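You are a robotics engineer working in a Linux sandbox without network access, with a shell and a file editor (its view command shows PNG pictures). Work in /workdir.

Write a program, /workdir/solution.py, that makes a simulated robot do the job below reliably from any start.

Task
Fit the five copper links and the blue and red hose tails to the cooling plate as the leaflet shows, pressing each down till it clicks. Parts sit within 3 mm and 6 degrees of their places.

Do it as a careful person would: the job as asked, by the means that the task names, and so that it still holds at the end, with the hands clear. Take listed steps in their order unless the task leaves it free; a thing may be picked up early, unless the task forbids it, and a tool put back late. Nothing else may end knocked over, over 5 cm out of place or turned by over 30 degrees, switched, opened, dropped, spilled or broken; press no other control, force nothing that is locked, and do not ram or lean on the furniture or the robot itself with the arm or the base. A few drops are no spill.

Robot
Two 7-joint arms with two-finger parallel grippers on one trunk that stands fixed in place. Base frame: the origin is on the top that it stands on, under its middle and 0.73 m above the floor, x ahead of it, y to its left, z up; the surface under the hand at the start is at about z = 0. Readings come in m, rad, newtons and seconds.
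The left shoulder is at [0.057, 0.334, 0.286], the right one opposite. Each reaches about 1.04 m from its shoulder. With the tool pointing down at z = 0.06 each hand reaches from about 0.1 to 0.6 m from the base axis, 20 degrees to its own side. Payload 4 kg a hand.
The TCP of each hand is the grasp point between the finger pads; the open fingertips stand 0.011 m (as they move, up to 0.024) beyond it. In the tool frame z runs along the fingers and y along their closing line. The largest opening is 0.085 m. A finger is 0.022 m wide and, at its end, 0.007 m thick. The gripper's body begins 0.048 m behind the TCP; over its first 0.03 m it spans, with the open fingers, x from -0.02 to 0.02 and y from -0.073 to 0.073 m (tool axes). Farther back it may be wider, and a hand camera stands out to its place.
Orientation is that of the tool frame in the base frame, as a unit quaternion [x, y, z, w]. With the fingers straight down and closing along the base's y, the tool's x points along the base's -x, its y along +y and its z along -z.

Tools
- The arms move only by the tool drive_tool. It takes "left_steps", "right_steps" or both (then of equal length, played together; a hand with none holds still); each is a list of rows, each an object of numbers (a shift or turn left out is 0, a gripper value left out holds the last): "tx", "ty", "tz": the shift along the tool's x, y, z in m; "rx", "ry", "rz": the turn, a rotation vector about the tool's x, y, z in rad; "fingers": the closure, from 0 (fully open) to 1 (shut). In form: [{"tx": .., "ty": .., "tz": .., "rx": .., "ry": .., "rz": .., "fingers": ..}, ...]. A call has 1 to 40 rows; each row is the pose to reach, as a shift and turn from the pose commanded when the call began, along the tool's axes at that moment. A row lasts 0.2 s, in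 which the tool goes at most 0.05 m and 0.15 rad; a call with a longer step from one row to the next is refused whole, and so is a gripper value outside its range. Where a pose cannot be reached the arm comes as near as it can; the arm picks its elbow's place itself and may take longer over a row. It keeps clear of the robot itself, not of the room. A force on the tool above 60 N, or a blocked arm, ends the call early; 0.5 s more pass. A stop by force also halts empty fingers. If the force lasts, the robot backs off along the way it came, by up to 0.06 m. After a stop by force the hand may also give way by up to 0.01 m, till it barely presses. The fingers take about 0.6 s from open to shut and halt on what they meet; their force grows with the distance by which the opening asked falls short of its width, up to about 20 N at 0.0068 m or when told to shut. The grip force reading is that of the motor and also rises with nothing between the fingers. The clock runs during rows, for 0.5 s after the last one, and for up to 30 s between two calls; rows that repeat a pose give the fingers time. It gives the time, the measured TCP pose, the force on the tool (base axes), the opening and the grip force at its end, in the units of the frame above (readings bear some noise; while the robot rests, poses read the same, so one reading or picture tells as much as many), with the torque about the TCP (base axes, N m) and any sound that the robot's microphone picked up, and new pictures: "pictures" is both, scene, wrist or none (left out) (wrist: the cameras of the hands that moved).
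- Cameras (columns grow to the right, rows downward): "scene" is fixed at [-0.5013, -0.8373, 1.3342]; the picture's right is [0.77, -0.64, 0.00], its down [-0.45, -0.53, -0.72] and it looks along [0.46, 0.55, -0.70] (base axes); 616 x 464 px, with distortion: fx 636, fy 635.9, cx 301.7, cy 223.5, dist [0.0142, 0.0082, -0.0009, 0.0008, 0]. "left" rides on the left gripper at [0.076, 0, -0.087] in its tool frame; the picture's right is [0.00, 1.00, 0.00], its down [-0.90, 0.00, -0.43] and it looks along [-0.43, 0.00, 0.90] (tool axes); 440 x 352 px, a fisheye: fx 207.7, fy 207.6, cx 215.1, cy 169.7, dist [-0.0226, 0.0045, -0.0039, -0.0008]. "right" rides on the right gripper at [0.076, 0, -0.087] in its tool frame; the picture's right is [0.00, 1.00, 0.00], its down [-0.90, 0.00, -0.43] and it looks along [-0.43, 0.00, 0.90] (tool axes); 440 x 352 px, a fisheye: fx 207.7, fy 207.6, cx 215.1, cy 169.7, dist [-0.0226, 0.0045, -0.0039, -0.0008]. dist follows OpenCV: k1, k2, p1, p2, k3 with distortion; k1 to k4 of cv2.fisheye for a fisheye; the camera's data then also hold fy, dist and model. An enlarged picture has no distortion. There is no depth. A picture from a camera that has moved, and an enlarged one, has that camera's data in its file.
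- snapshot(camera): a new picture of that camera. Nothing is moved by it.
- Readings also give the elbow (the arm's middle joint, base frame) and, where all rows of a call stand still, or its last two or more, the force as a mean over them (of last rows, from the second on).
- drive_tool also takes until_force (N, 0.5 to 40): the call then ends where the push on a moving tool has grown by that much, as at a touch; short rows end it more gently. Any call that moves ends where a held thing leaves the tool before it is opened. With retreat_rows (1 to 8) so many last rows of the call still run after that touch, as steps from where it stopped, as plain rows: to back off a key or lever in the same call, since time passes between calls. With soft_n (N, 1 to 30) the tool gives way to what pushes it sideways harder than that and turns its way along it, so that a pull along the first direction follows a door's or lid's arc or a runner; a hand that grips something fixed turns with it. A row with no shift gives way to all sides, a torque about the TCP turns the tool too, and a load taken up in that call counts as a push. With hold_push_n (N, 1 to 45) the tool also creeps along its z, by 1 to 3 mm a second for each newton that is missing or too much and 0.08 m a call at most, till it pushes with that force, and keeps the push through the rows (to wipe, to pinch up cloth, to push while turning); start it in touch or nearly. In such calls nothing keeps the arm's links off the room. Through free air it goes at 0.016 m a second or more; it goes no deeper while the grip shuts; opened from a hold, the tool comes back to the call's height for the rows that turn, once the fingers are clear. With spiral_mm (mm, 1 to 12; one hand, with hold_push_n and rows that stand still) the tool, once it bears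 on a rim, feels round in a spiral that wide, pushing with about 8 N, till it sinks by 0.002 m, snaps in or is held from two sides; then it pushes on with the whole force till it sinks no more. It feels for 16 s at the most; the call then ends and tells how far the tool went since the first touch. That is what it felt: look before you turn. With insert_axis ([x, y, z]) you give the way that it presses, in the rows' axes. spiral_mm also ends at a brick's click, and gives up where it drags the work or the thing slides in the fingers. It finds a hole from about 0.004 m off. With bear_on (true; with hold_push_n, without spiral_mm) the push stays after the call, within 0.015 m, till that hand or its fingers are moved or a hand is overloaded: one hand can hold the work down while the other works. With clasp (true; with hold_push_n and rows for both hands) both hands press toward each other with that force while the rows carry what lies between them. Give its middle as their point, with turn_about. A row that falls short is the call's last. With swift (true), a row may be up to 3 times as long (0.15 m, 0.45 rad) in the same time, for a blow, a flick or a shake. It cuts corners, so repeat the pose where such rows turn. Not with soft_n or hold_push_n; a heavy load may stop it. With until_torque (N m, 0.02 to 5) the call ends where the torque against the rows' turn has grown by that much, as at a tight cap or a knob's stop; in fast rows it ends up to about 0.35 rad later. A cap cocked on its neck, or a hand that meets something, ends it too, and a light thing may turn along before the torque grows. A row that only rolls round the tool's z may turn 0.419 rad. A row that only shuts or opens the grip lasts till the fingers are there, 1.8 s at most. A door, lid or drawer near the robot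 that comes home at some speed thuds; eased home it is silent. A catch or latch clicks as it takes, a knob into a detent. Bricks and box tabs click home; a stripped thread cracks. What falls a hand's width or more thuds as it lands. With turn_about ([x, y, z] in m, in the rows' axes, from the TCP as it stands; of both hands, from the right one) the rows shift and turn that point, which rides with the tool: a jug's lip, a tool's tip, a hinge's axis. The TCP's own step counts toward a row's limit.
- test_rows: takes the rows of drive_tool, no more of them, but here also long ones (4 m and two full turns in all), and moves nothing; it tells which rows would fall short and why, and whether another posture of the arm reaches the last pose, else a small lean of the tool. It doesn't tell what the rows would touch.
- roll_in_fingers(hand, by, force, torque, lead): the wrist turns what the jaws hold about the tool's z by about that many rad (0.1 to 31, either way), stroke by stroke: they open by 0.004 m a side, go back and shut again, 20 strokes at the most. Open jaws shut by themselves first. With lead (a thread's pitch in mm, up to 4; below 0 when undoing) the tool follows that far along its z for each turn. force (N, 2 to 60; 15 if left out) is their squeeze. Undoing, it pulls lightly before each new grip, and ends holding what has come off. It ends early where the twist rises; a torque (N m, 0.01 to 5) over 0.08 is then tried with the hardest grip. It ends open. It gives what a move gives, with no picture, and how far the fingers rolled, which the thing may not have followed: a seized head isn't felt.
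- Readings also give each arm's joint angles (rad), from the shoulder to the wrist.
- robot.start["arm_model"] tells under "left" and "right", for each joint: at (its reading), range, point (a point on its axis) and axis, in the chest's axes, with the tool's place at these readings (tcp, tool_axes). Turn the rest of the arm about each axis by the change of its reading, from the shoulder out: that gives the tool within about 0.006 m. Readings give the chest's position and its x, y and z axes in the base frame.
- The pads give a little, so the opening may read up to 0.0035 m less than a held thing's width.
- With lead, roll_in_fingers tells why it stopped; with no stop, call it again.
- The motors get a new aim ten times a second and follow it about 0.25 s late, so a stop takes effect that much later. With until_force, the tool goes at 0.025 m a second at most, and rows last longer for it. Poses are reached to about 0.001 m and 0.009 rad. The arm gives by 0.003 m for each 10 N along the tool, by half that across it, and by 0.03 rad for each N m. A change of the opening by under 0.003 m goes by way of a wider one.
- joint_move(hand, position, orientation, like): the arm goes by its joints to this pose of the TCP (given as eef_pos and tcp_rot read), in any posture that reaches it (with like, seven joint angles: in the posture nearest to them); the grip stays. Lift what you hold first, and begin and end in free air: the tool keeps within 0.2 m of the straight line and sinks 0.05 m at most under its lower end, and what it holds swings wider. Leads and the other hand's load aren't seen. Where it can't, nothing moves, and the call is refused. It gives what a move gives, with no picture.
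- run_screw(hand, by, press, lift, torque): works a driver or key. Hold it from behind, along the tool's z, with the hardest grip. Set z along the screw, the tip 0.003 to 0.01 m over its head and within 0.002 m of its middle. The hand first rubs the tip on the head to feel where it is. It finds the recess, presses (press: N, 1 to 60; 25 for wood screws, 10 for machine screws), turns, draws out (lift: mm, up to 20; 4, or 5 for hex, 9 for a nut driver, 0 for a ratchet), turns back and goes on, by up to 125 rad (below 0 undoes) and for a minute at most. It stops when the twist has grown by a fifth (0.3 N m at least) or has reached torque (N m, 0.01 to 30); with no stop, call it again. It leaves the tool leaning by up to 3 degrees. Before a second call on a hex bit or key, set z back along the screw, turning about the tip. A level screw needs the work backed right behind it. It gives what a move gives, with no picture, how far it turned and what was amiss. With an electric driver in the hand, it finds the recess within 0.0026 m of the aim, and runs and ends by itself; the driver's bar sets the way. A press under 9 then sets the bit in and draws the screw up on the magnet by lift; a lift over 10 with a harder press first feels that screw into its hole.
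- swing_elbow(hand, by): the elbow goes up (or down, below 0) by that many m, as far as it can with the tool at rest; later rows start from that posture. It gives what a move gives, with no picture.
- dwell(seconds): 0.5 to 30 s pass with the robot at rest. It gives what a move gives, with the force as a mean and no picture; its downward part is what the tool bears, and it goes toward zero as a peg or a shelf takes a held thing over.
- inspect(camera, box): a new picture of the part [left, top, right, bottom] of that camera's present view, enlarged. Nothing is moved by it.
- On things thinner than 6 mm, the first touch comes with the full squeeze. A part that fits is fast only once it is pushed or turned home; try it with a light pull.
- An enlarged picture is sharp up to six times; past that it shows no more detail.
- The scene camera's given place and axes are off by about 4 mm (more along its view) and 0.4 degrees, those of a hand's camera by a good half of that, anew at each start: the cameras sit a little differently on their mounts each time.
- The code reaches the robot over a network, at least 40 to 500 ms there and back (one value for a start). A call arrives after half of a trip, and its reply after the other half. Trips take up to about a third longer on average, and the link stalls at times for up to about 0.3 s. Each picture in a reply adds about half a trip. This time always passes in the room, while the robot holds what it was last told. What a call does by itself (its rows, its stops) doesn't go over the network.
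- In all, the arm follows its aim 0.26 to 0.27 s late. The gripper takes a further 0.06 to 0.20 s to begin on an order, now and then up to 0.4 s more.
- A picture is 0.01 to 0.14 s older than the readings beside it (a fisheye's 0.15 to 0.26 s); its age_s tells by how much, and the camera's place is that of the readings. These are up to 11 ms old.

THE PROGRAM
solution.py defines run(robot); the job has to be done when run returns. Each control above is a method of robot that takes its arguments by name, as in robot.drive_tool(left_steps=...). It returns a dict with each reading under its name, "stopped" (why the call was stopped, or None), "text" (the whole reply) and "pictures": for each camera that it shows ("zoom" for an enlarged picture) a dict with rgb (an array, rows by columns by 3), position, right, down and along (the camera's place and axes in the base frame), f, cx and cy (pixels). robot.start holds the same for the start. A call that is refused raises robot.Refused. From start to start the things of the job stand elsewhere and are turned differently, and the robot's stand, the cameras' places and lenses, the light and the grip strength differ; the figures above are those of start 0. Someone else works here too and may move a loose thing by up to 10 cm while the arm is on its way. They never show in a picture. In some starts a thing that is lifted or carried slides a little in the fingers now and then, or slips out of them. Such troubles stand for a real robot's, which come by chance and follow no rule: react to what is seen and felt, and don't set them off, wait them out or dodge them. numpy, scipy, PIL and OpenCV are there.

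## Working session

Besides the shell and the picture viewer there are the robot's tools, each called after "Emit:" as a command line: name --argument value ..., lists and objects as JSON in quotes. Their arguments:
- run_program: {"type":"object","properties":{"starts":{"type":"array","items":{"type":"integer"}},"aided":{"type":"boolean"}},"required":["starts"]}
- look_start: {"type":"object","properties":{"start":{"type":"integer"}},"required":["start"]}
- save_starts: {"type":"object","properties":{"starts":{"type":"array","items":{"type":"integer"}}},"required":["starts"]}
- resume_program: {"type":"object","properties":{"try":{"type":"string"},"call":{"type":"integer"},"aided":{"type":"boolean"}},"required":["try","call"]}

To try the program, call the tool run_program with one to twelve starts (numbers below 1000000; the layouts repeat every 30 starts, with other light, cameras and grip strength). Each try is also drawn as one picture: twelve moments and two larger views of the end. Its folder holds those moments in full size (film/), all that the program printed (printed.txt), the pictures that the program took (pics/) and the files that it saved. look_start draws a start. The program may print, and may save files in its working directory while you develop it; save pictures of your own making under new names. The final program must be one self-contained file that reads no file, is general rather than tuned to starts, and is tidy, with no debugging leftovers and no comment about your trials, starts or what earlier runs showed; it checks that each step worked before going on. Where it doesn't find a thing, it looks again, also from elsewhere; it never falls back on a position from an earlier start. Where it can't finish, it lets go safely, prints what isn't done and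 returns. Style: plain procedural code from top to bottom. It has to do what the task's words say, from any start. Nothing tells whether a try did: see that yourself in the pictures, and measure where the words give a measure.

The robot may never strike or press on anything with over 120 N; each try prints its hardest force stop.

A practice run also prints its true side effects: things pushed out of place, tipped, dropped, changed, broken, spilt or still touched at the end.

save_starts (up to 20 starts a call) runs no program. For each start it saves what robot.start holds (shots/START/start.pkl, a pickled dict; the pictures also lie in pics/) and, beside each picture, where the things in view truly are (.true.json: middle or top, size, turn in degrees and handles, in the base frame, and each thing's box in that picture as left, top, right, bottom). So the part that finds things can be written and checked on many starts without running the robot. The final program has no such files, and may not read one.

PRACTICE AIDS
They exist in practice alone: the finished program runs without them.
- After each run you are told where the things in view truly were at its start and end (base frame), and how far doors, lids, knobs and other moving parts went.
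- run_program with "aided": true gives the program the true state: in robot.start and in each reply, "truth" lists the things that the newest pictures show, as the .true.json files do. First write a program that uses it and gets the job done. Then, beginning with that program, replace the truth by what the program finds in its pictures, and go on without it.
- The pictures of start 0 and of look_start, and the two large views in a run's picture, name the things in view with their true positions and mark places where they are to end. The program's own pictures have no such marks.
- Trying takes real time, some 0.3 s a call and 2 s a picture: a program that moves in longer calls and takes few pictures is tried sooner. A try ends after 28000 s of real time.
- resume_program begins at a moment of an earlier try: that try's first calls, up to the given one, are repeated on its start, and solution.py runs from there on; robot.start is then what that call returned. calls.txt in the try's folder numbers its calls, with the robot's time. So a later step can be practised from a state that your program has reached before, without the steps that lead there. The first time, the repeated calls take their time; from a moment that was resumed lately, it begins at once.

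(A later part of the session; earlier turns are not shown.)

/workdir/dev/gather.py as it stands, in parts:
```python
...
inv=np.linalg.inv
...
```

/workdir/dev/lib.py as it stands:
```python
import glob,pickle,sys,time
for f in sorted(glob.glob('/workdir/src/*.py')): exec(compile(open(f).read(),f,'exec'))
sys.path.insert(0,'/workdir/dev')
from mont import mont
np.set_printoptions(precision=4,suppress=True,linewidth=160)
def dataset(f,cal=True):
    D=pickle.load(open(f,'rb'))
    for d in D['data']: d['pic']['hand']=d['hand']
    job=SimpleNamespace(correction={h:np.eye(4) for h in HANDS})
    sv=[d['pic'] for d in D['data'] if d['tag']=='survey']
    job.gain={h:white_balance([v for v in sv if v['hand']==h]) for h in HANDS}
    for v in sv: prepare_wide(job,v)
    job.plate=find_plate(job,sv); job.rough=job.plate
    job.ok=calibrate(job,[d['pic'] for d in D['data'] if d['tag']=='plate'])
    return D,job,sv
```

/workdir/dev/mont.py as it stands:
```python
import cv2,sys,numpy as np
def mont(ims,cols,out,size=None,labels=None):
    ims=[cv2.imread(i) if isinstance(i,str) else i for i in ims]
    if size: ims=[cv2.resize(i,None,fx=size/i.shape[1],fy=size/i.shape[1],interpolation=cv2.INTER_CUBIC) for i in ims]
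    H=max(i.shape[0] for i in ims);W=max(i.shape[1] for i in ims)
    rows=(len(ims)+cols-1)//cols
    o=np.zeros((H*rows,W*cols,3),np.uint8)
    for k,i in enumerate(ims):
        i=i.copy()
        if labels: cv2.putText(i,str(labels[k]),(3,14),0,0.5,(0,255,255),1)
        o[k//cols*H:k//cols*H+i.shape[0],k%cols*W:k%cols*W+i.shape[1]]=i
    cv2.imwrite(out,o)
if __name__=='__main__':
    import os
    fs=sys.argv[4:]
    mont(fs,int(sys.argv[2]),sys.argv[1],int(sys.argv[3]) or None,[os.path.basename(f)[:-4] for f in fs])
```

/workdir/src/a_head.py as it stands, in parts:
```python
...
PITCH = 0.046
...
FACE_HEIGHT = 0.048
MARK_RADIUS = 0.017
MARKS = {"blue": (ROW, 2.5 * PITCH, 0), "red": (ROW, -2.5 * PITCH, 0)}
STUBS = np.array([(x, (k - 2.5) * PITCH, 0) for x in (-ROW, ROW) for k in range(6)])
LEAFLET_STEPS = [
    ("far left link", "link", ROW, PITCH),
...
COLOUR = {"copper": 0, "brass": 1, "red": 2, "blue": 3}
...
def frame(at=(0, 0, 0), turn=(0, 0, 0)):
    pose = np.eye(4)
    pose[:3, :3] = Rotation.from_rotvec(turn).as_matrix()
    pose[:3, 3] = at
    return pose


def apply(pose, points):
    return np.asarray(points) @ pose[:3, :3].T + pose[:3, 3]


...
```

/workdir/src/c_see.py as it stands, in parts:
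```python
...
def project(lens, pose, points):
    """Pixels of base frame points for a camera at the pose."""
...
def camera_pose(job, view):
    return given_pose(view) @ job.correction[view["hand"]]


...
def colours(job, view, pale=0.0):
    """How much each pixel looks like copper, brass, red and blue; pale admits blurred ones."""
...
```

View /workdir/pics/m1.png

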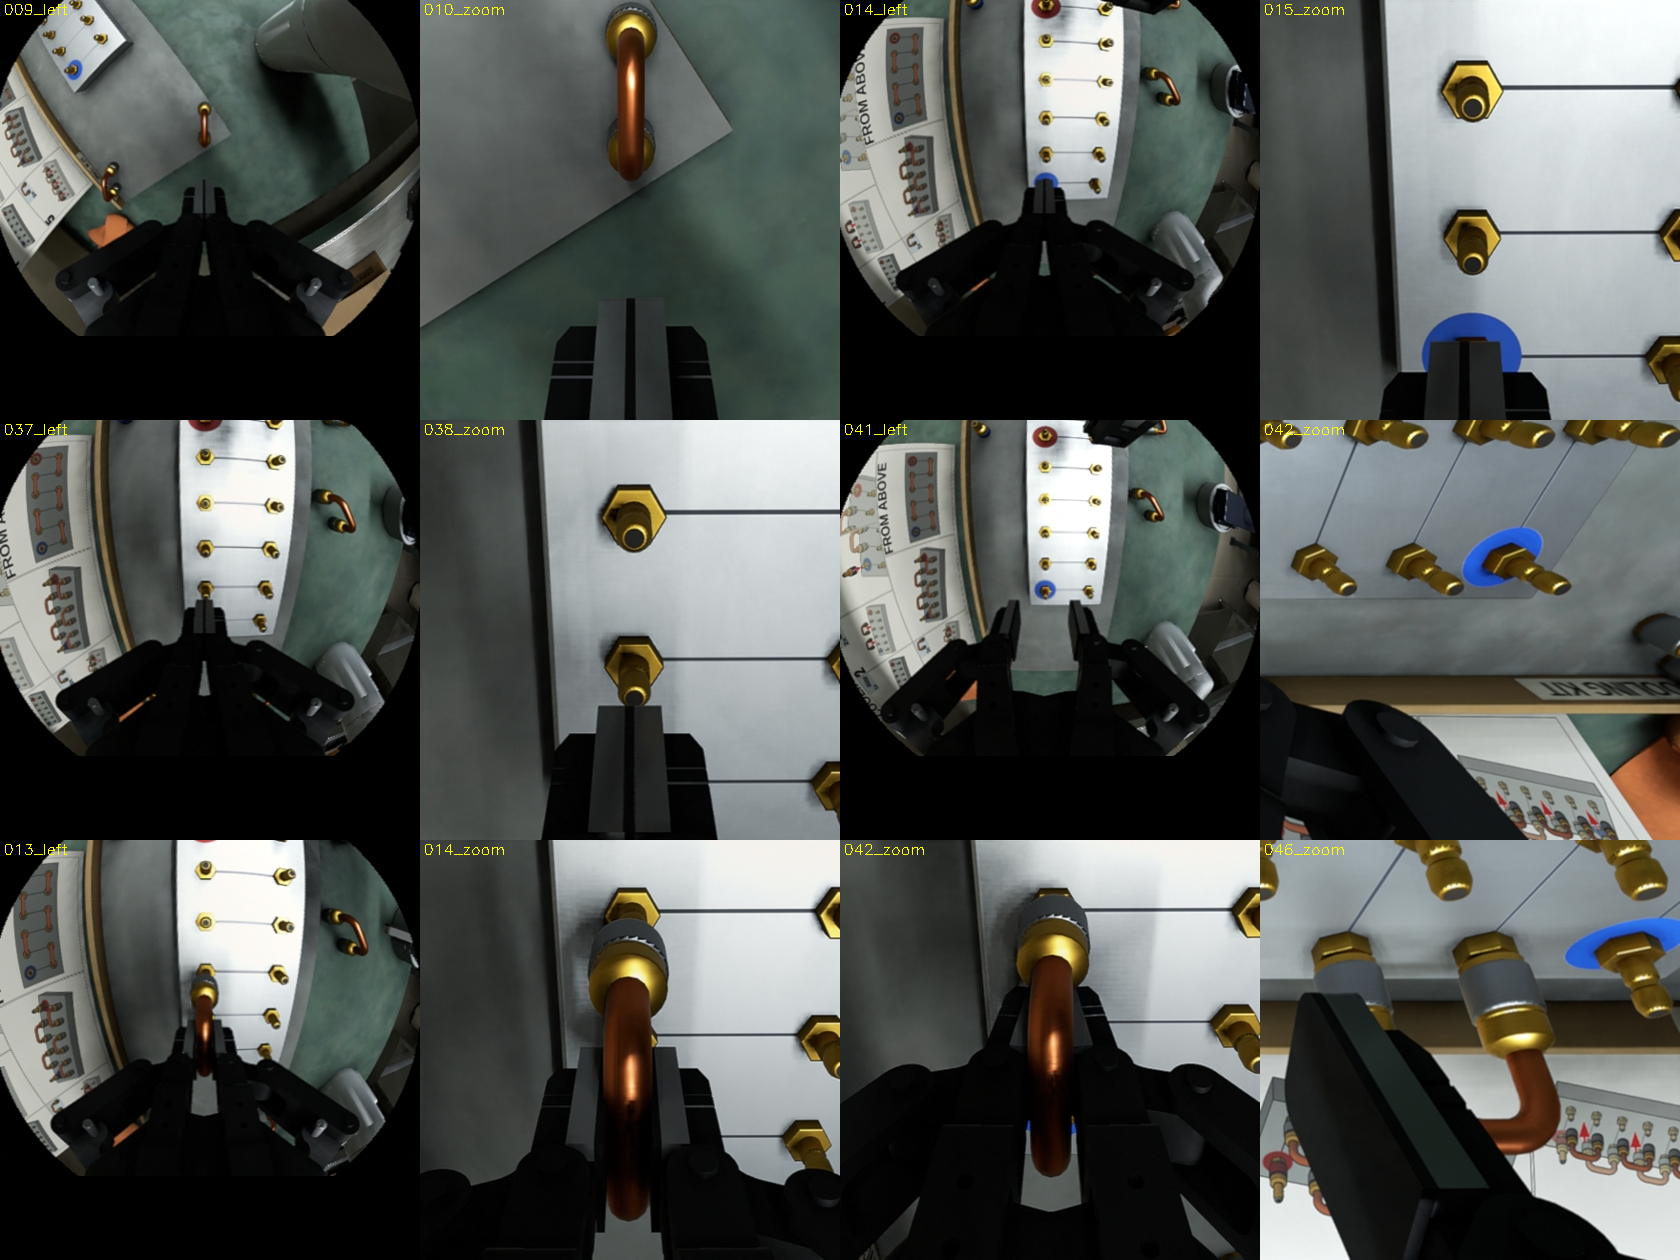

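View /workdir/shots/2/pics/000_scene.png

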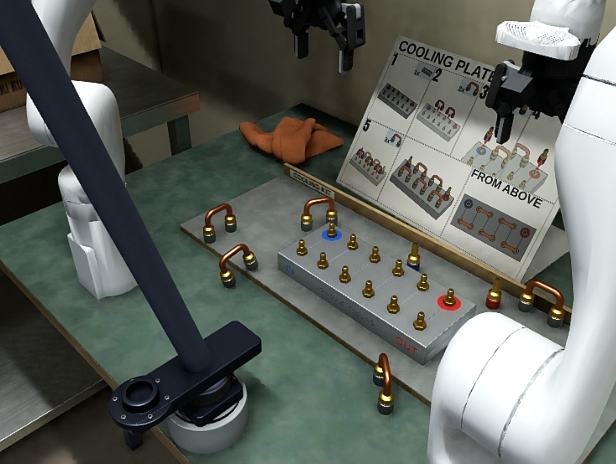

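```bash
cd /workdir && cat > src/b_shapes.py <<'E'


# ---------------------------------------------------------------- shapes
# A shape is a list of convex pieces, each given as its corner points and its colour.

def ring(middle, radius, axis=(0, 0, 1), count=20):
    angles = np.linspace(0, 2 * np.pi, count, endpoint=False)[:, None]
    return middle + radius * (np.cos(angles) * (0, 1, 0) + np.sin(angles) * np.cross((0, 1, 0), axis))


def turned(x, *sections):
    """Corner points of a round piece at x, from (height, radius) sections in mm."""
    return np.vstack([ring((x, 0, z / 1000), radius / 1000) for z, radius in sections])


def box(*spans):
    return np.array(list(product(*spans)), float)


def socket_shape(x, sleeve):
    return [(turned(x, (0, 8.5), (3, 9.5)), "brass"),
            (turned(x, (3, 10.3), (18, 10.3)), sleeve),
            (turned(x, (18, 9.5), (28, 9.5), (31, 6)), "brass")]


def link_shape():
    shape, bar, bend = [], [], 0.012
    for side in (-1, 1):
        rings = [ring((side * PITCH / 2, 0, 0.031), TUBE)]
        for angle in np.linspace(0, np.pi / 2, 4):
            out = np.array([side * np.cos(angle), 0, np.sin(angle)])
            middle = (side * (PITCH / 2 - bend), 0, BAR - bend) + bend * out
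            rings.append(ring(middle, TUBE, np.cross((0, 1, 0), out)))
        shape += socket_shape(side * PITCH / 2, None)
        shape += [(np.vstack(pair), "copper") for pair in zip(rings, rings[1:])]
        bar.append(rings[-1])
    return shape + [(np.vstack(bar), "copper")]


def tail_shape(colour):
    return socket_shape(0, colour) + [(turned(0, (31, 5), (46, 5.3), (53, 4.3)), "brass")]


def plate_shape():
    shape = [(turned(0, (0, 17)) + place, name) for name, place in MARKS.items()]
    for stub in STUBS:
        shape += [(turned(0, (1, 9), (5, 9)) + stub, "brass"),
                  (turned(0, (5, 5), (23, 5)) + stub, "brass")]
    return shape


def placed(shape, pose):
    return [(apply(pose, points), colour) for points, colour in shape]


def fingertip(width):
    """How far the fingertips stand beyond the TCP at an opening."""
    return 0.024 - 0.93 * (0.057 - np.sqrt(0.057 ** 2 - (width / 2 - 0.005) ** 2))


def finger_shape(width):
    tip, inner = fingertip(width), width / 2
    sections = [box((-x, x), (inner, outer), (z,)) for x, outer, z in [
        (0.011, inner + 0.007, tip), (0.011, inner + 0.008, tip - 0.008),
        (0.012, inner + 0.013, tip - 0.015), (0.014, inner + 0.02, tip - 0.038),
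        (0.02, inner + 0.031, tip - 0.051), (0.02, 0.073, -0.055), (0.02, 0.073, -0.09)]]
    return [(np.vstack(pair) * (1, side, 1), None)
            for pair in zip(sections, sections[1:]) for side in (-1, 1)]


SHAPES = {"link": link_shape(), "blue": tail_shape("blue"), "red": tail_shape("red")}
PLATE_SHAPE = plate_shape()
E
python3 - <<'E'
s=open('/workdir/src/a_head.py').read()
s=s.replace("MARK_RADIUS = 0.017\n","MARK_RADIUS = 0.017\nTUBE = 0.0048\nBAR = 0.0545\n")
open('/workdir/src/a_head.py','w').write(s)
E
cat > src/d_fit.py <<'E'


# ---------------------------------------------------------------- fitting a part to close views

def draw(job, view, shape, solid=False):
    """Picture of a shape's four colours, or of its outline if solid, as the view would see it."""
    pose = camera_pose(job, view)
    image = np.zeros(view["rgb"].shape[:2] + (4,), np.uint8)
    for points, colour in sorted(shape, key=lambda piece: -norm(piece[0].mean(0) - pose[:3, 3])):
        if np.min((points - pose[:3, 3]) @ pose[:3, 2]) > 0.01:
            hull = cv2.convexHull(np.round(project(view, pose, points) * 16).astype(np.int32))
            paint = [255 * (solid or colour == name) for name in COLOUR]
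            cv2.fillConvexPoly(image, hull, paint, cv2.LINE_8, 4)
    return image


def soften(image, sigma):
    small = cv2.resize(image, None, fx=0.25, fy=0.25, interpolation=cv2.INTER_AREA)
    return cv2.GaussianBlur(small.astype(np.float32), (0, 0), sigma / 4)


def outline(job, view, shape, grow):
    """Mask of the pixels within so many pixels of a shape."""
    outside = 255 - draw(job, view, shape, solid=True)[..., 0]
    return cv2.distanceTransform(outside, cv2.DIST_L2, 3) <= grow


def pixels_per_mm(view, point):
    return view["f"] / norm(point - view["position"]) / 1000


def fit_part(job, kind, guess, views, others, blurs=(3, 1.5, 0.7), trust=0.02):
    """Pose at which the drawn part best matches the views, and the match (0 to 1) in each.

    Pixels on the fingers and on the other known things are left out. The blurs are in mm;
    trust is the pull toward the guess, which settles what the views leave open.
    """
    shape, pivot = SHAPES[kind], frame((0, 0, 0.03))
    scales = [pixels_per_mm(view, guess[:3, 3]) for view in views]
    shown = [~outline(job, view, others, scale) & ~outline(job, view, view["fingers"], 0)
             for view, scale in zip(views, scales)]
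    seen = [colours(job, view) * 255 for view in views]

    def pose_of(x):
        return guess @ pivot @ frame(x[:3] / 1000, x[3:] / 30) @ inv(pivot)

    def drawn(x, masks, blur):
        pieces = placed(shape, pose_of(x))
        return [soften(draw(job, view, pieces) * mask, blur * scale) / (255 * scale)
                for view, mask, scale in zip(views, masks, scales)]

    x = np.zeros(6)
    for blur in blurs:
        masks = [(clear & outline(job, view, placed(shape, pose_of(x)), 3 * blur * scale))[..., None]
                 for view, clear, scale in zip(views, shown, scales)]
        goal = [soften(image * mask, blur * scale) / (255 * scale)
                for image, mask, scale in zip(seen, masks, scales)]

        def misfit(x):
            return np.concatenate([(a - b).ravel() for a, b in zip(drawn(x, masks, blur), goal)])

        for _ in range(6):
            steps = np.eye(6) * blur / 2
            slope = np.array([misfit(x + step) - misfit(x - step) for step in steps]) / blur
            change = np.linalg.solve(slope @ slope.T + trust * np.eye(6), -slope @ misfit(x) - trust * x)
            x += change * min(1, 2 * blur / (norm(change) + 1e-9))
            if norm(change) < blur / 10:
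                break
    match = [2 * np.sum(a * b) / (np.sum(a * a + b * b) + 1e-6)
             for a, b in zip(drawn(x, masks, blur), goal)]
    return pose_of(x), np.array(match)
E
cat >> dev/lib.py <<'E'
def true_pose(t):
    """pose from a truth entry; lean direction unknown for leaning parts -> upright guess"""
    kind='link' if 'link' in t['name'] else t['name'].split()[0]
    yaw=np.radians(t['yaw']); tilt=np.radians(t['tilt'])
    R=frame(turn=(0,0,yaw))
    if t['tilt']>60: R=R@frame(turn=(-tilt,0,0))
    h=0.0295 if kind=='link' else 0.0265
    return kind,frame(t['centre'])@R@frame((0,0,-h))
def centre(kind,pose): return apply(pose,(0,0,0.0295 if kind=='link' else 0.0265))
def is_part(t): return 'link' in t['name'] or 'tail' in t['name']
def describe(kind,pose,t):
    yaw=np.degrees(np.arctan2(pose[1,0],pose[0,0])); tilt=np.degrees(np.arccos(np.clip(pose[2,2],-1,1)))
    return f"d{((centre(kind,pose)-t['centre'])*1000).round(1)} yaw {((yaw-t['yaw']+90)%180-90):5.1f} tilt {tilt:5.1f}/{t['tilt']}"
def overlay(job,view,shape):
    im=np.ascontiguousarray(view['rgb'][...,::-1]).copy()
    d=draw(job,view,shape)
    for c,col in enumerate([(0,255,0),(255,255,0),(255,0,255),(0,255,255)]):
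        cs,_=cv2.findContours(np.ascontiguousarray(d[...,c]),cv2.RETR_LIST,cv2.CHAIN_APPROX_NONE)
        cv2.drawContours(im,cs,-1,col,1)
    return im
E
cat > dev/t2.py <<'E'
exec(open('dev/lib.py').read())
rng=np.random.default_rng(0)
for f in sorted(glob.glob(sys.argv[1])):
    D,job,sv=dataset(f)
    C=[d for d in D['data'] if d['tag']=='close']
    ims=[]
    print(f)
    for a,b in zip(C[::2],C[1::2]):
        for d in (a,b): d['pic']['fingers']=placed(finger_shape(0.085),d['tool'])
        t=min([t for t in b['truth'] if t['name']==a['part']['name']],key=lambda t:norm(np.array(t['centre'])-a['part']['centre']))
        kind,p=true_pose(t)
        others=placed(PLATE_SHAPE,job.plate)
        for o in D['truth']:
            if is_part(o) and o!=a['part']:
                k,q=true_pose(o); others+=placed(SHAPES[k],q)
        g=p@frame((0,0,.03))@frame(rng.normal(0,.002,3),rng.normal(0,.08,3))@frame((0,0,-.03))
        t0=time.time()
        q,m=fit_part(job,kind,g,[a['pic'],b['pic']],others)
        print('  ',kind.ljust(5),describe(kind,q,t),m.round(2),round(time.time()-t0,1))
        ims+=[overlay(job,d['pic'],placed(SHAPES[kind],q))[50:390,50:390] for d in (a,b)]
    mont(ims,5,'pics/m1.png')
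E
python3 dev/t2.py 'runs/01[01]*/data.pkl'
```

```text
runs/010_start13/data.pkl
   link  d[-0.   0.3  0.8] yaw   0.1 tilt   1.0/0 [0.96 0.93] 0.8
   link  d[-0.1  0.7  0.7] yaw  -0.3 tilt   0.4/0 [0.97 0.92] 1.0
   link  d[-0.1  0.6 -0.3] yaw   0.0 tilt   0.4/0 [0.97 0.93] 1.3
   link  d[-0.3  0.3 -0.2] yaw   0.3 tilt   0.6/0 [0.95 0.97] 0.9
   link  d[-0.9 -0.1 -0.8] yaw  -0.2 tilt   1.2/0 [0.96 0.97] 0.8
   blue  d[0.  0.2 0.5] yaw   2.6 tilt   5.5/0 [0.91 0.92] 1.2
   red   d[ 0.1  0.  -0.3] yaw   8.3 tilt   6.9/0 [0.9  0.85] 1.6
runs/011_start14/data.pkl
   link  d[0.3 0.3 0.3] yaw   0.3 tilt  22.4/23 [0.94 0.93] 1.2
   link  d[-0.   0.5  0.1] yaw  -0.6 tilt   0.9/0 [0.98 0.96] 1.0
   link  d[0.4 0.5 0. ] yaw   0.2 tilt   1.5/0 [0.85 0.96] 1.0
   link  d[1.  0.4 1. ] yaw   0.4 tilt  98.5/98 [0.95 0.93] 1.0
   link  d[0.5 0.3 0.2] yaw  -0.6 tilt   0.9/0 [0.95 0.98] 1.1
   blue  d[0.9 0.1 1.3] yaw   2.5 tilt   4.8/0 [0.91 0.91] 1.2
   red   d[ 0.6 -0.2  1. ] yaw  -3.5 tilt   3.4/0 [0.9  0.88] 1.1
runs/011_start16/data.pkl
   link  d[-0.6  0.4 -0.1] yaw   0.1 tilt   0.4/0 [0.96 0.96] 0.8
   link  d[-0.4  0.4  0.2] yaw   0.1 tilt   0.2/0 [0.96 0.96] 0.8
   link  d[-0.4  0.5  0.3] yaw   0.2 tilt   0.4/0 [0.99 0.96] 0.8
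   blue  d[-0.7  0.6  1.2] yaw -12.4 tilt  93.0/92 [0.94 0.94] 1.4
   link  d[ 0.4 -0.4  0.1] yaw   0.5 tilt   0.3/0 [0.95 0.94] 0.9
   link  d[ 0.5 -0.7 -0.2] yaw   0.6 tilt   1.3/0 [0.96 0.98] 1.0
   red   d[ 0.6 -0.4  0.3] yaw  -3.7 tilt   5.6/0 [0.87 0.83] 1.4
runs/011_start28/data.pkl
   link  d[-0.5  0.  -0.2] yaw   0.1 tilt   0.7/0 [0.98 0.96] 0.9
   link  d[ -0.    6.2 -14.1] yaw  -9.8 tilt 102.4/98 [0.15 0.22] 1.6
   link  d[-0.1 -0.3  0.4] yaw  -0.2 tilt   0.4/0 [0.95 0.97] 0.7
   link  d[-0.6 -0.4  0. ] yaw   0.2 tilt  14.0/15 [0.96 0.98] 0.8
   link  d[-0.  -0.7  0.5] yaw   0.1 tilt   0.2/0 [0.93 0.95] 0.7
   blue  d[-5.2  1.6 -7.8] yaw  -0.4 tilt  73.6/92 [0.39 0.36] 1.2
   red   d[ 0.5 -0.9  2.6] yaw  -6.1 tilt   3.9/0 [0.87 0.84] 1.0
runs/011_start31/data.pkl
   link  d[-0.2 -0.3 -1.2] yaw  -0.4 tilt   0.4/0 [0.93 0.95] 1.3
   link  d[-3.3  4.  -6.5] yaw  30.1 tilt  97.2/98 [0.2  0.24] 1.8
   link  d[ 0.  -0.3 -0.5] yaw  -1.0 tilt   0.5/0 [0.93 0.96] 0.9
   link  d[-0.2  0.2 -0.1] yaw  -0.7 tilt  15.0/16 [0.98 0.96] 0.9
   link  d[ 0.2 -0.6 -0.5] yaw   0.2 tilt   0.6/0 [0.96 0.95] 0.9
   blue  d[ 0.6 -0.5  1.1] yaw   2.2 tilt   4.3/0 [0.93 0.92] 1.3
   red   d[ 0.7 -0.5  0.5] yaw   7.5 tilt   5.8/0 [0.88 0.88] 1.3
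runs/011_start6/data.pkl
   link  d[-0.3  0.3  0.2] yaw   0.2 tilt   1.1/0 [0.95 0.94] 1.1
   link  d[-0.6 -0.6  1.1] yaw   0.2 tilt  11.9/13 [0.98 0.97] 0.8
   link  d[0.2 0.2 0.1] yaw   0.0 tilt   0.7/0 [0.97 0.97] 1.0
   link  d[-0.7  0.1 -0.3] yaw   0.4 tilt  14.0/15 [0.95 0.96] 1.0
   link  d[ 0.4  0.1 -0.1] yaw   0.3 tilt   0.5/0 [0.97 0.96] 0.9
   blue  d[ 0.4 -0.3  2. ] yaw  -1.0 tilt   2.5/0 [0.93 0.93] 1.5
   red   d[ 0.  -0.  -3.6] yaw   4.9 tilt  69.8/92 [0.37 0.36] 1.4
runs/011_start9/data.pkl
   link  d[ 0.2  0.8 -0.7] yaw  -0.6 tilt   0.9/0 [0.96 0.95] 1.2
   link  d[0.3 0.7 0. ] yaw  -0.4 tilt   0.3/0 [0.95 0.93] 1.0
   link  d[ 0.  -0.1 -0.2] yaw  -0.4 tilt   0.6/0 [0.96 0.97] 0.8
   link  d[ 2.9  0.7 -8.8] yaw   4.6 tilt 120.0/98 [0.26 0.23] 1.9
   link  d[-0.  -0.1  0.2] yaw  -0.4 tilt  19.2/20 [0.95 0.97] 1.4
   blue  d[-0.   0.1  0.7] yaw  -4.9 tilt  10.7/0 [0.78 0.84] 1.1
   red   d[-1.9  0.2 -7.5] yaw -10.3 tilt 115.5/92 [0.52 0.35] 1.3
```

View /workdir/pics/m1.png

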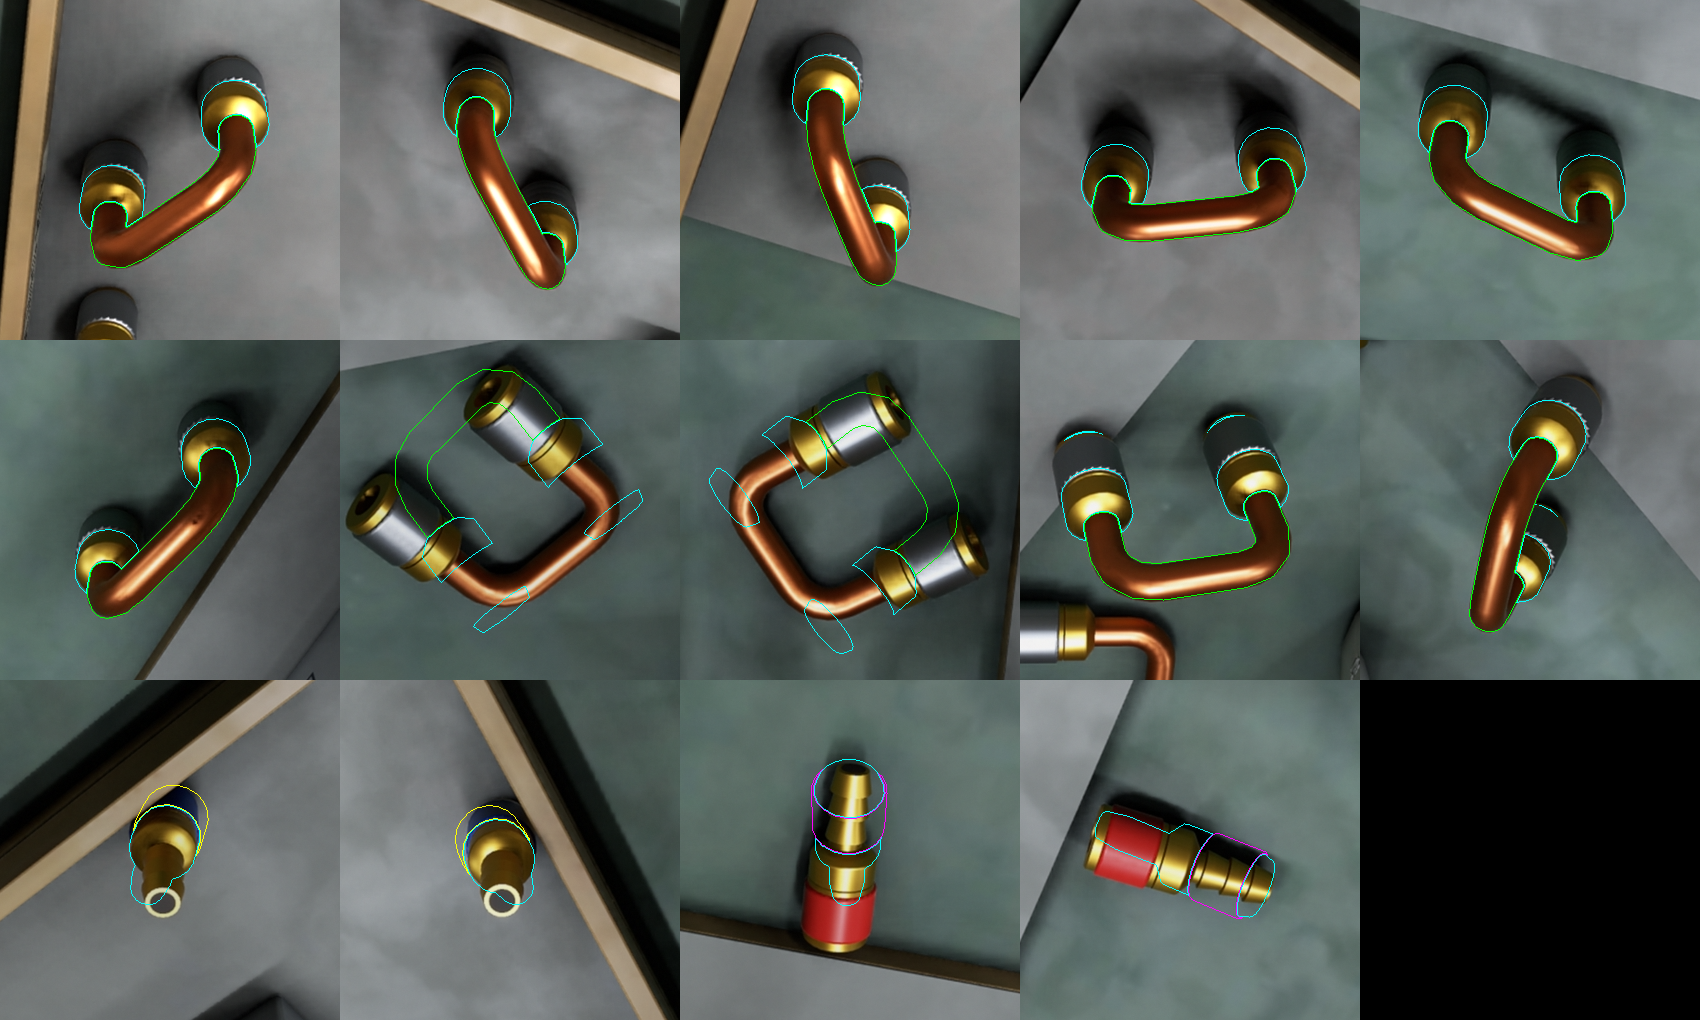

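```bash
cd /workdir && python3 - <<'E'
s=open('src/b_shapes.py').read()
s=s.replace("""    return socket_shape(0, colour) + [(turned(0, (31, 5), (46, 5.3), (53, 4.3)), "brass")]
""","""    return socket_shape(0, colour) + [(turned(0, (31, 5), (46, 5.3), (53, 4.3)), "brass"),
                                      (turned(0, (53, 3.7)), None)]
""")
open('src/b_shapes.py','w').write(s)
s=open('dev/t2.py').read()
s=s.replace("""        print('  ',kind""","""        if t['tilt']>60 and m.min()<0.7:
            t=dict(t,yaw=t['yaw']+180); q,m=fit_part(job,kind,true_pose(t)[1],[a['pic'],b['pic']],others)
        if kind=='link' and t['tilt']<60: continue
        print('  ',kind""")
s=s.replace("    ims=[]\n","").replace("rng=np","ims=[]\nrng=np").replace("    mont(ims,5,'pics/m1.png')","mont(ims[-24:],6,'pics/m1.png')").replace("[50:390,50:390]","[80:360,80:360]")
open('dev/t2.py','w').write(s)
E
python3 dev/t2.py 'runs/01[01]*/data.pkl'
```

```text
runs/010_start13/data.pkl
   blue  d[-0.4  0.1  1.4] yaw   2.7 tilt   1.6/0 [0.96 0.95] 1.1
   red   d[-0.4  0.   0.7] yaw   7.9 tilt   2.5/0 [0.95 0.92] 1.5
runs/011_start14/data.pkl
   link  d[1.  0.4 1. ] yaw   0.4 tilt  98.5/98 [0.95 0.93] 1.2
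   blue  d[0.7 0.1 2.1] yaw   5.1 tilt   2.0/0 [0.95 0.94] 1.5
   red   d[ 0.4 -0.2  1.7] yaw  -3.9 tilt   1.8/0 [0.94 0.91] 1.1
runs/011_start16/data.pkl
   blue  d[-1.   0.4  1.6] yaw -11.9 tilt  91.3/92 [0.94 0.95] 1.4
   red   d[ 0.3 -0.5  1.3] yaw  -2.3 tilt   2.7/0 [0.92 0.89] 1.1
runs/011_start28/data.pkl
   link  d[-0.7  0.5  1.5] yaw  -0.0 tilt  96.5/98 [0.94 0.9 ] 2.7
   blue  d[-0.7 -0.7  0.2] yaw   0.7 tilt  92.5/92 [0.95 0.93] 1.9
   red   d[ 0.2 -0.6  2.6] yaw  -7.2 tilt   2.9/0 [0.88 0.87] 1.4
runs/011_start31/data.pkl
   link  d[ 0.2 -0.9  0.3] yaw  -0.2 tilt  98.3/98 [0.96 0.92] 3.1
   blue  d[ 0.3 -0.7  1.6] yaw   3.3 tilt   1.6/0 [0.97 0.96] 1.0
   red   d[ 0.5 -0.6  1.5] yaw   6.5 tilt   2.2/0 [0.92 0.9 ] 1.2
runs/011_start6/data.pkl
   blue  d[ 0.4 -0.3  2.3] yaw   0.1 tilt   1.5/0 [0.96 0.96] 1.3
   red   d[ 0.2  0.1 -0. ] yaw  -0.5 tilt  94.1/92 [0.94 0.95] 2.3
runs/011_start9/data.pkl
   link  d[ 0.3  0.1 -0. ] yaw   0.3 tilt  98.0/98 [0.95 0.92] 2.6
   blue  d[-0.3 -0.1  2.2] yaw  -6.5 tilt   5.7/0 [0.82 0.87] 1.2
   red   d[-0.9  0.1  0.5] yaw -11.6 tilt  91.4/92 [0.94 0.94] 2.4
```

View /workdir/pics/m1.png

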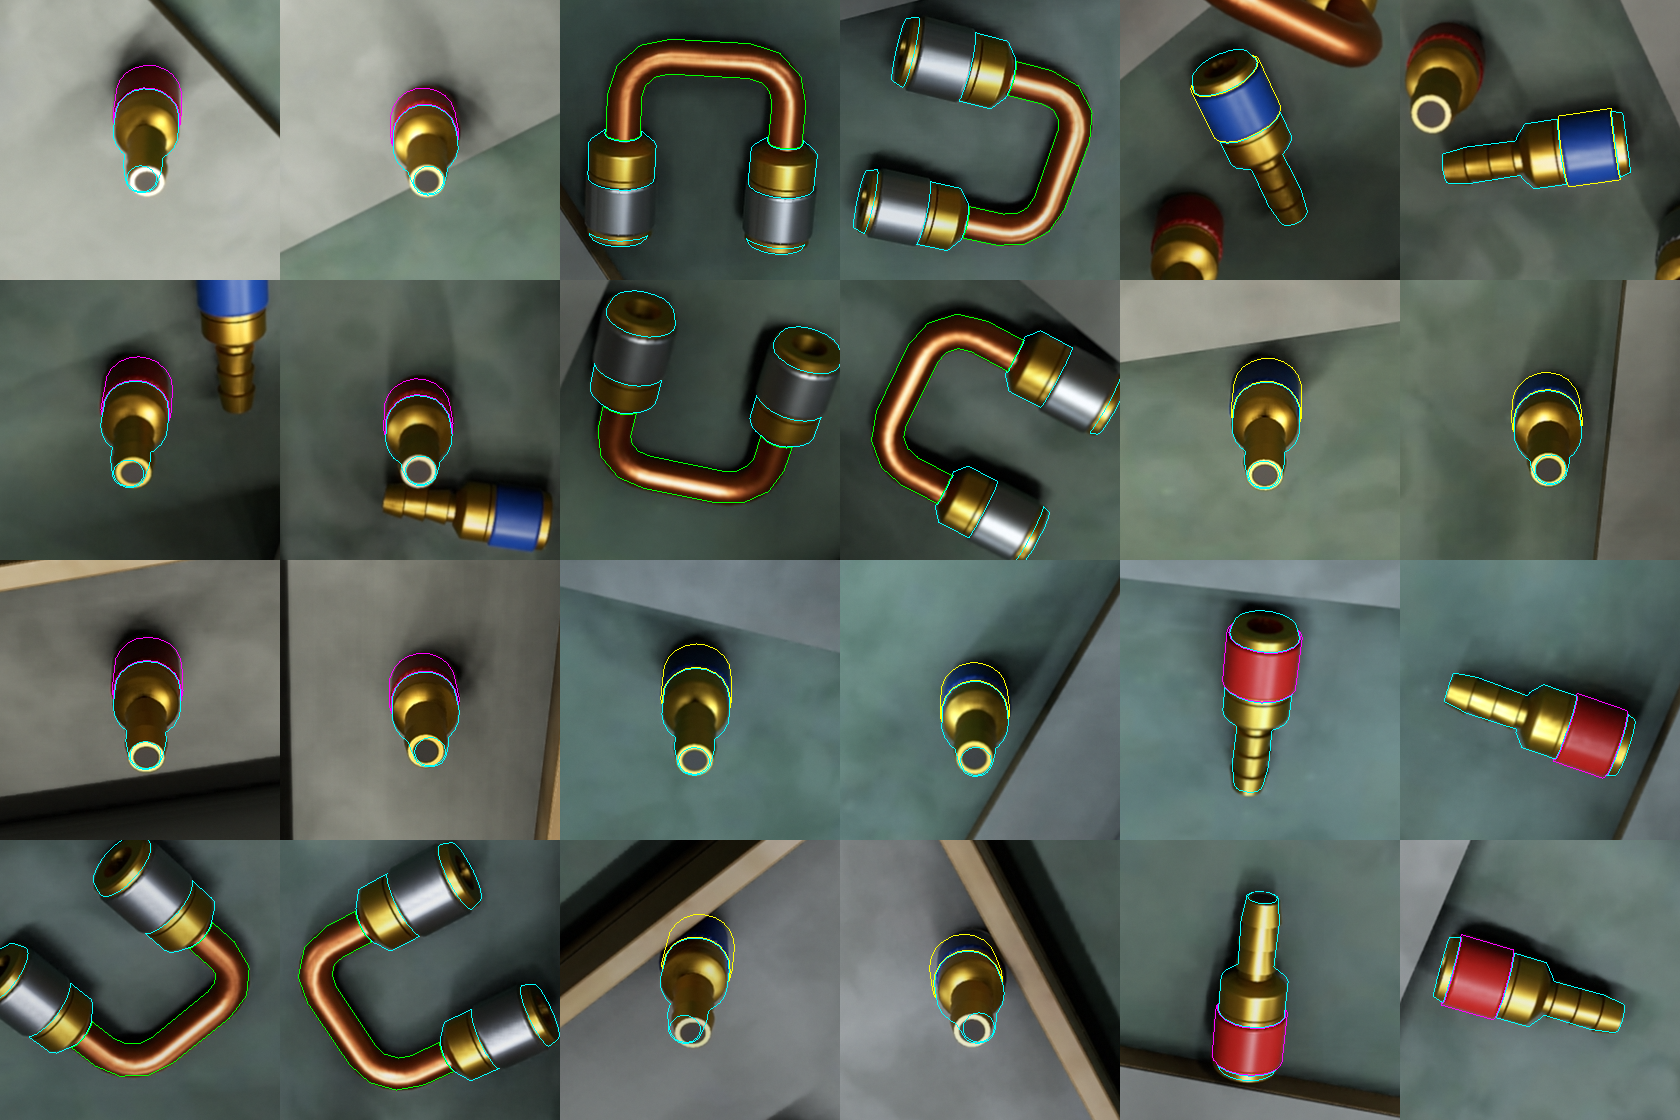

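```bash
cd /workdir && cat > dev/t3.py <<'E'
exec(open('dev/lib.py').read())
items=[]
for f in sorted(glob.glob('runs/011*/data.pkl')):
    D,job,sv=dataset(f)
    C=[d for d in D['data'] if d['tag']=='close']
    for a,b in zip(C[::2],C[1::2]):
        for d in (a,b): d['pic']['fingers']=[]
        t=a['part']
        if t['tilt']<60: continue
        best=None
        for dy in (0,180):
            kind,p=true_pose(dict(t,yaw=t['yaw']+dy)); q,m=fit_part(job,kind,p,[a['pic'],b['pic']],[])
            if best is None or m.sum()>best[0]: best=(m.sum(),q)
        items.append([job,kind,best[1],[a['pic'],b['pic']]])
P=dict(rf=8.5,z1=3,rs=10.3,z2=18,rc=9.5,z3=28,z4=31,rk=6,tube=4.8,bar=54.5,bend=12,rb0=5,rb1=5.3,rb2=4.3,zt=53)
def build(P):
    global socket_shape,TUBE,BAR
    def socket_shape(x,sleeve):
        return [(turned(x,(0,P['rf']),(P['z1'],P['rc'])),'brass'),(turned(x,(P['z1'],P['rs']),(P['z2'],P['rs'])),sleeve),(turned(x,(P['z2'],P['rc']),(P['z3'],P['rc']),(P['z4'],P['rk'])),'brass')]
    TUBE=P['tube']/1000;BAR=P['bar']/1000
    src=open('src/b_shapes.py').read(); src=src[src.index('def link_shape'):src.index('def tail_shape')].replace('0.012',str(P['bend']/1000)); exec(src,globals())
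    SHAPES['link']=link_shape()
    for c in('red','blue'): SHAPES[c]=socket_shape(0,c)+[(turned(0,(P['z4'],P['rb0']),(46,P['rb1']),(P['zt'],P['rb2'])),'brass'),(turned(0,(P['zt'],3.2)),None)]
seen={id(v):soften(colours(it[0],v)*255,2.5) for it in items for v in it[3]}
def cost(P):
    build(P); return sum(np.sum((soften(draw(j,v,placed(SHAPES[k],q)),2.5)-seen[id(v)])**2) for j,k,q,vs in items for v in vs)/255**2
for r in range(4):
    for k in P:
        c=[cost({**P,k:P[k]+d}) for d in(-.4,0,.4)]
        cv=c[0]+c[2]-2*c[1]
        P[k]+=float(np.clip(.4*(c[0]-c[2])/2/cv,-.6,.6)) if cv>0 else (.3 if c[2]<c[0] else -.3)
    print(round(cost(P)),{k:round(v,1) for k,v in P.items()})
    for it in items: it[2],_=fit_part(it[0],it[1],it[2],it[3],[],blurs=(0.7,))
E
python3 dev/t3.py
```

```text
2958 {'rf': 7.9, 'z1': 3.3, 'rs': 10.1, 'z2': 18.3, 'rc': 8.9, 'z3': 27.4, 'z4': 30.4, 'rk': 5.4, 'tube': 4.7, 'bar': 54.6, 'bend': 11.9, 'rb0': 4.5, 'rb1': 4.8, 'rb2': 3.8, 'zt': 52.6}
2883 {'rf': 7.6, 'z1': 3.5, 'rs': 9.8, 'z2': 18.4, 'rc': 8.9, 'z3': 27.0, 'z4': 29.8, 'rk': 4.8, 'tube': 4.7, 'bar': 54.6, 'bend': 11.8, 'rb0': 4.8, 'rb1': 4.8, 'rb2': 4.0, 'zt': 52.3}
2856 {'rf': 7.7, 'z1': 3.5, 'rs': 9.8, 'z2': 18.4, 'rc': 9.0, 'z3': 27.3, 'z4': 29.2, 'rk': 4.8, 'tube': 4.7, 'bar': 54.5, 'bend': 11.8, 'rb0': 4.7, 'rb1': 4.8, 'rb2': 4.1, 'zt': 52.2}
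2844 {'rf': 7.7, 'z1': 3.5, 'rs': 9.8, 'z2': 18.4, 'rc': 9.0, 'z3': 27.4, 'z4': 28.7, 'rk': 5.2, 'tube': 4.7, 'bar': 54.4, 'bend': 11.8, 'rb0': 4.7, 'rb1': 4.8, 'rb2': 4.2, 'zt': 52.2}
```

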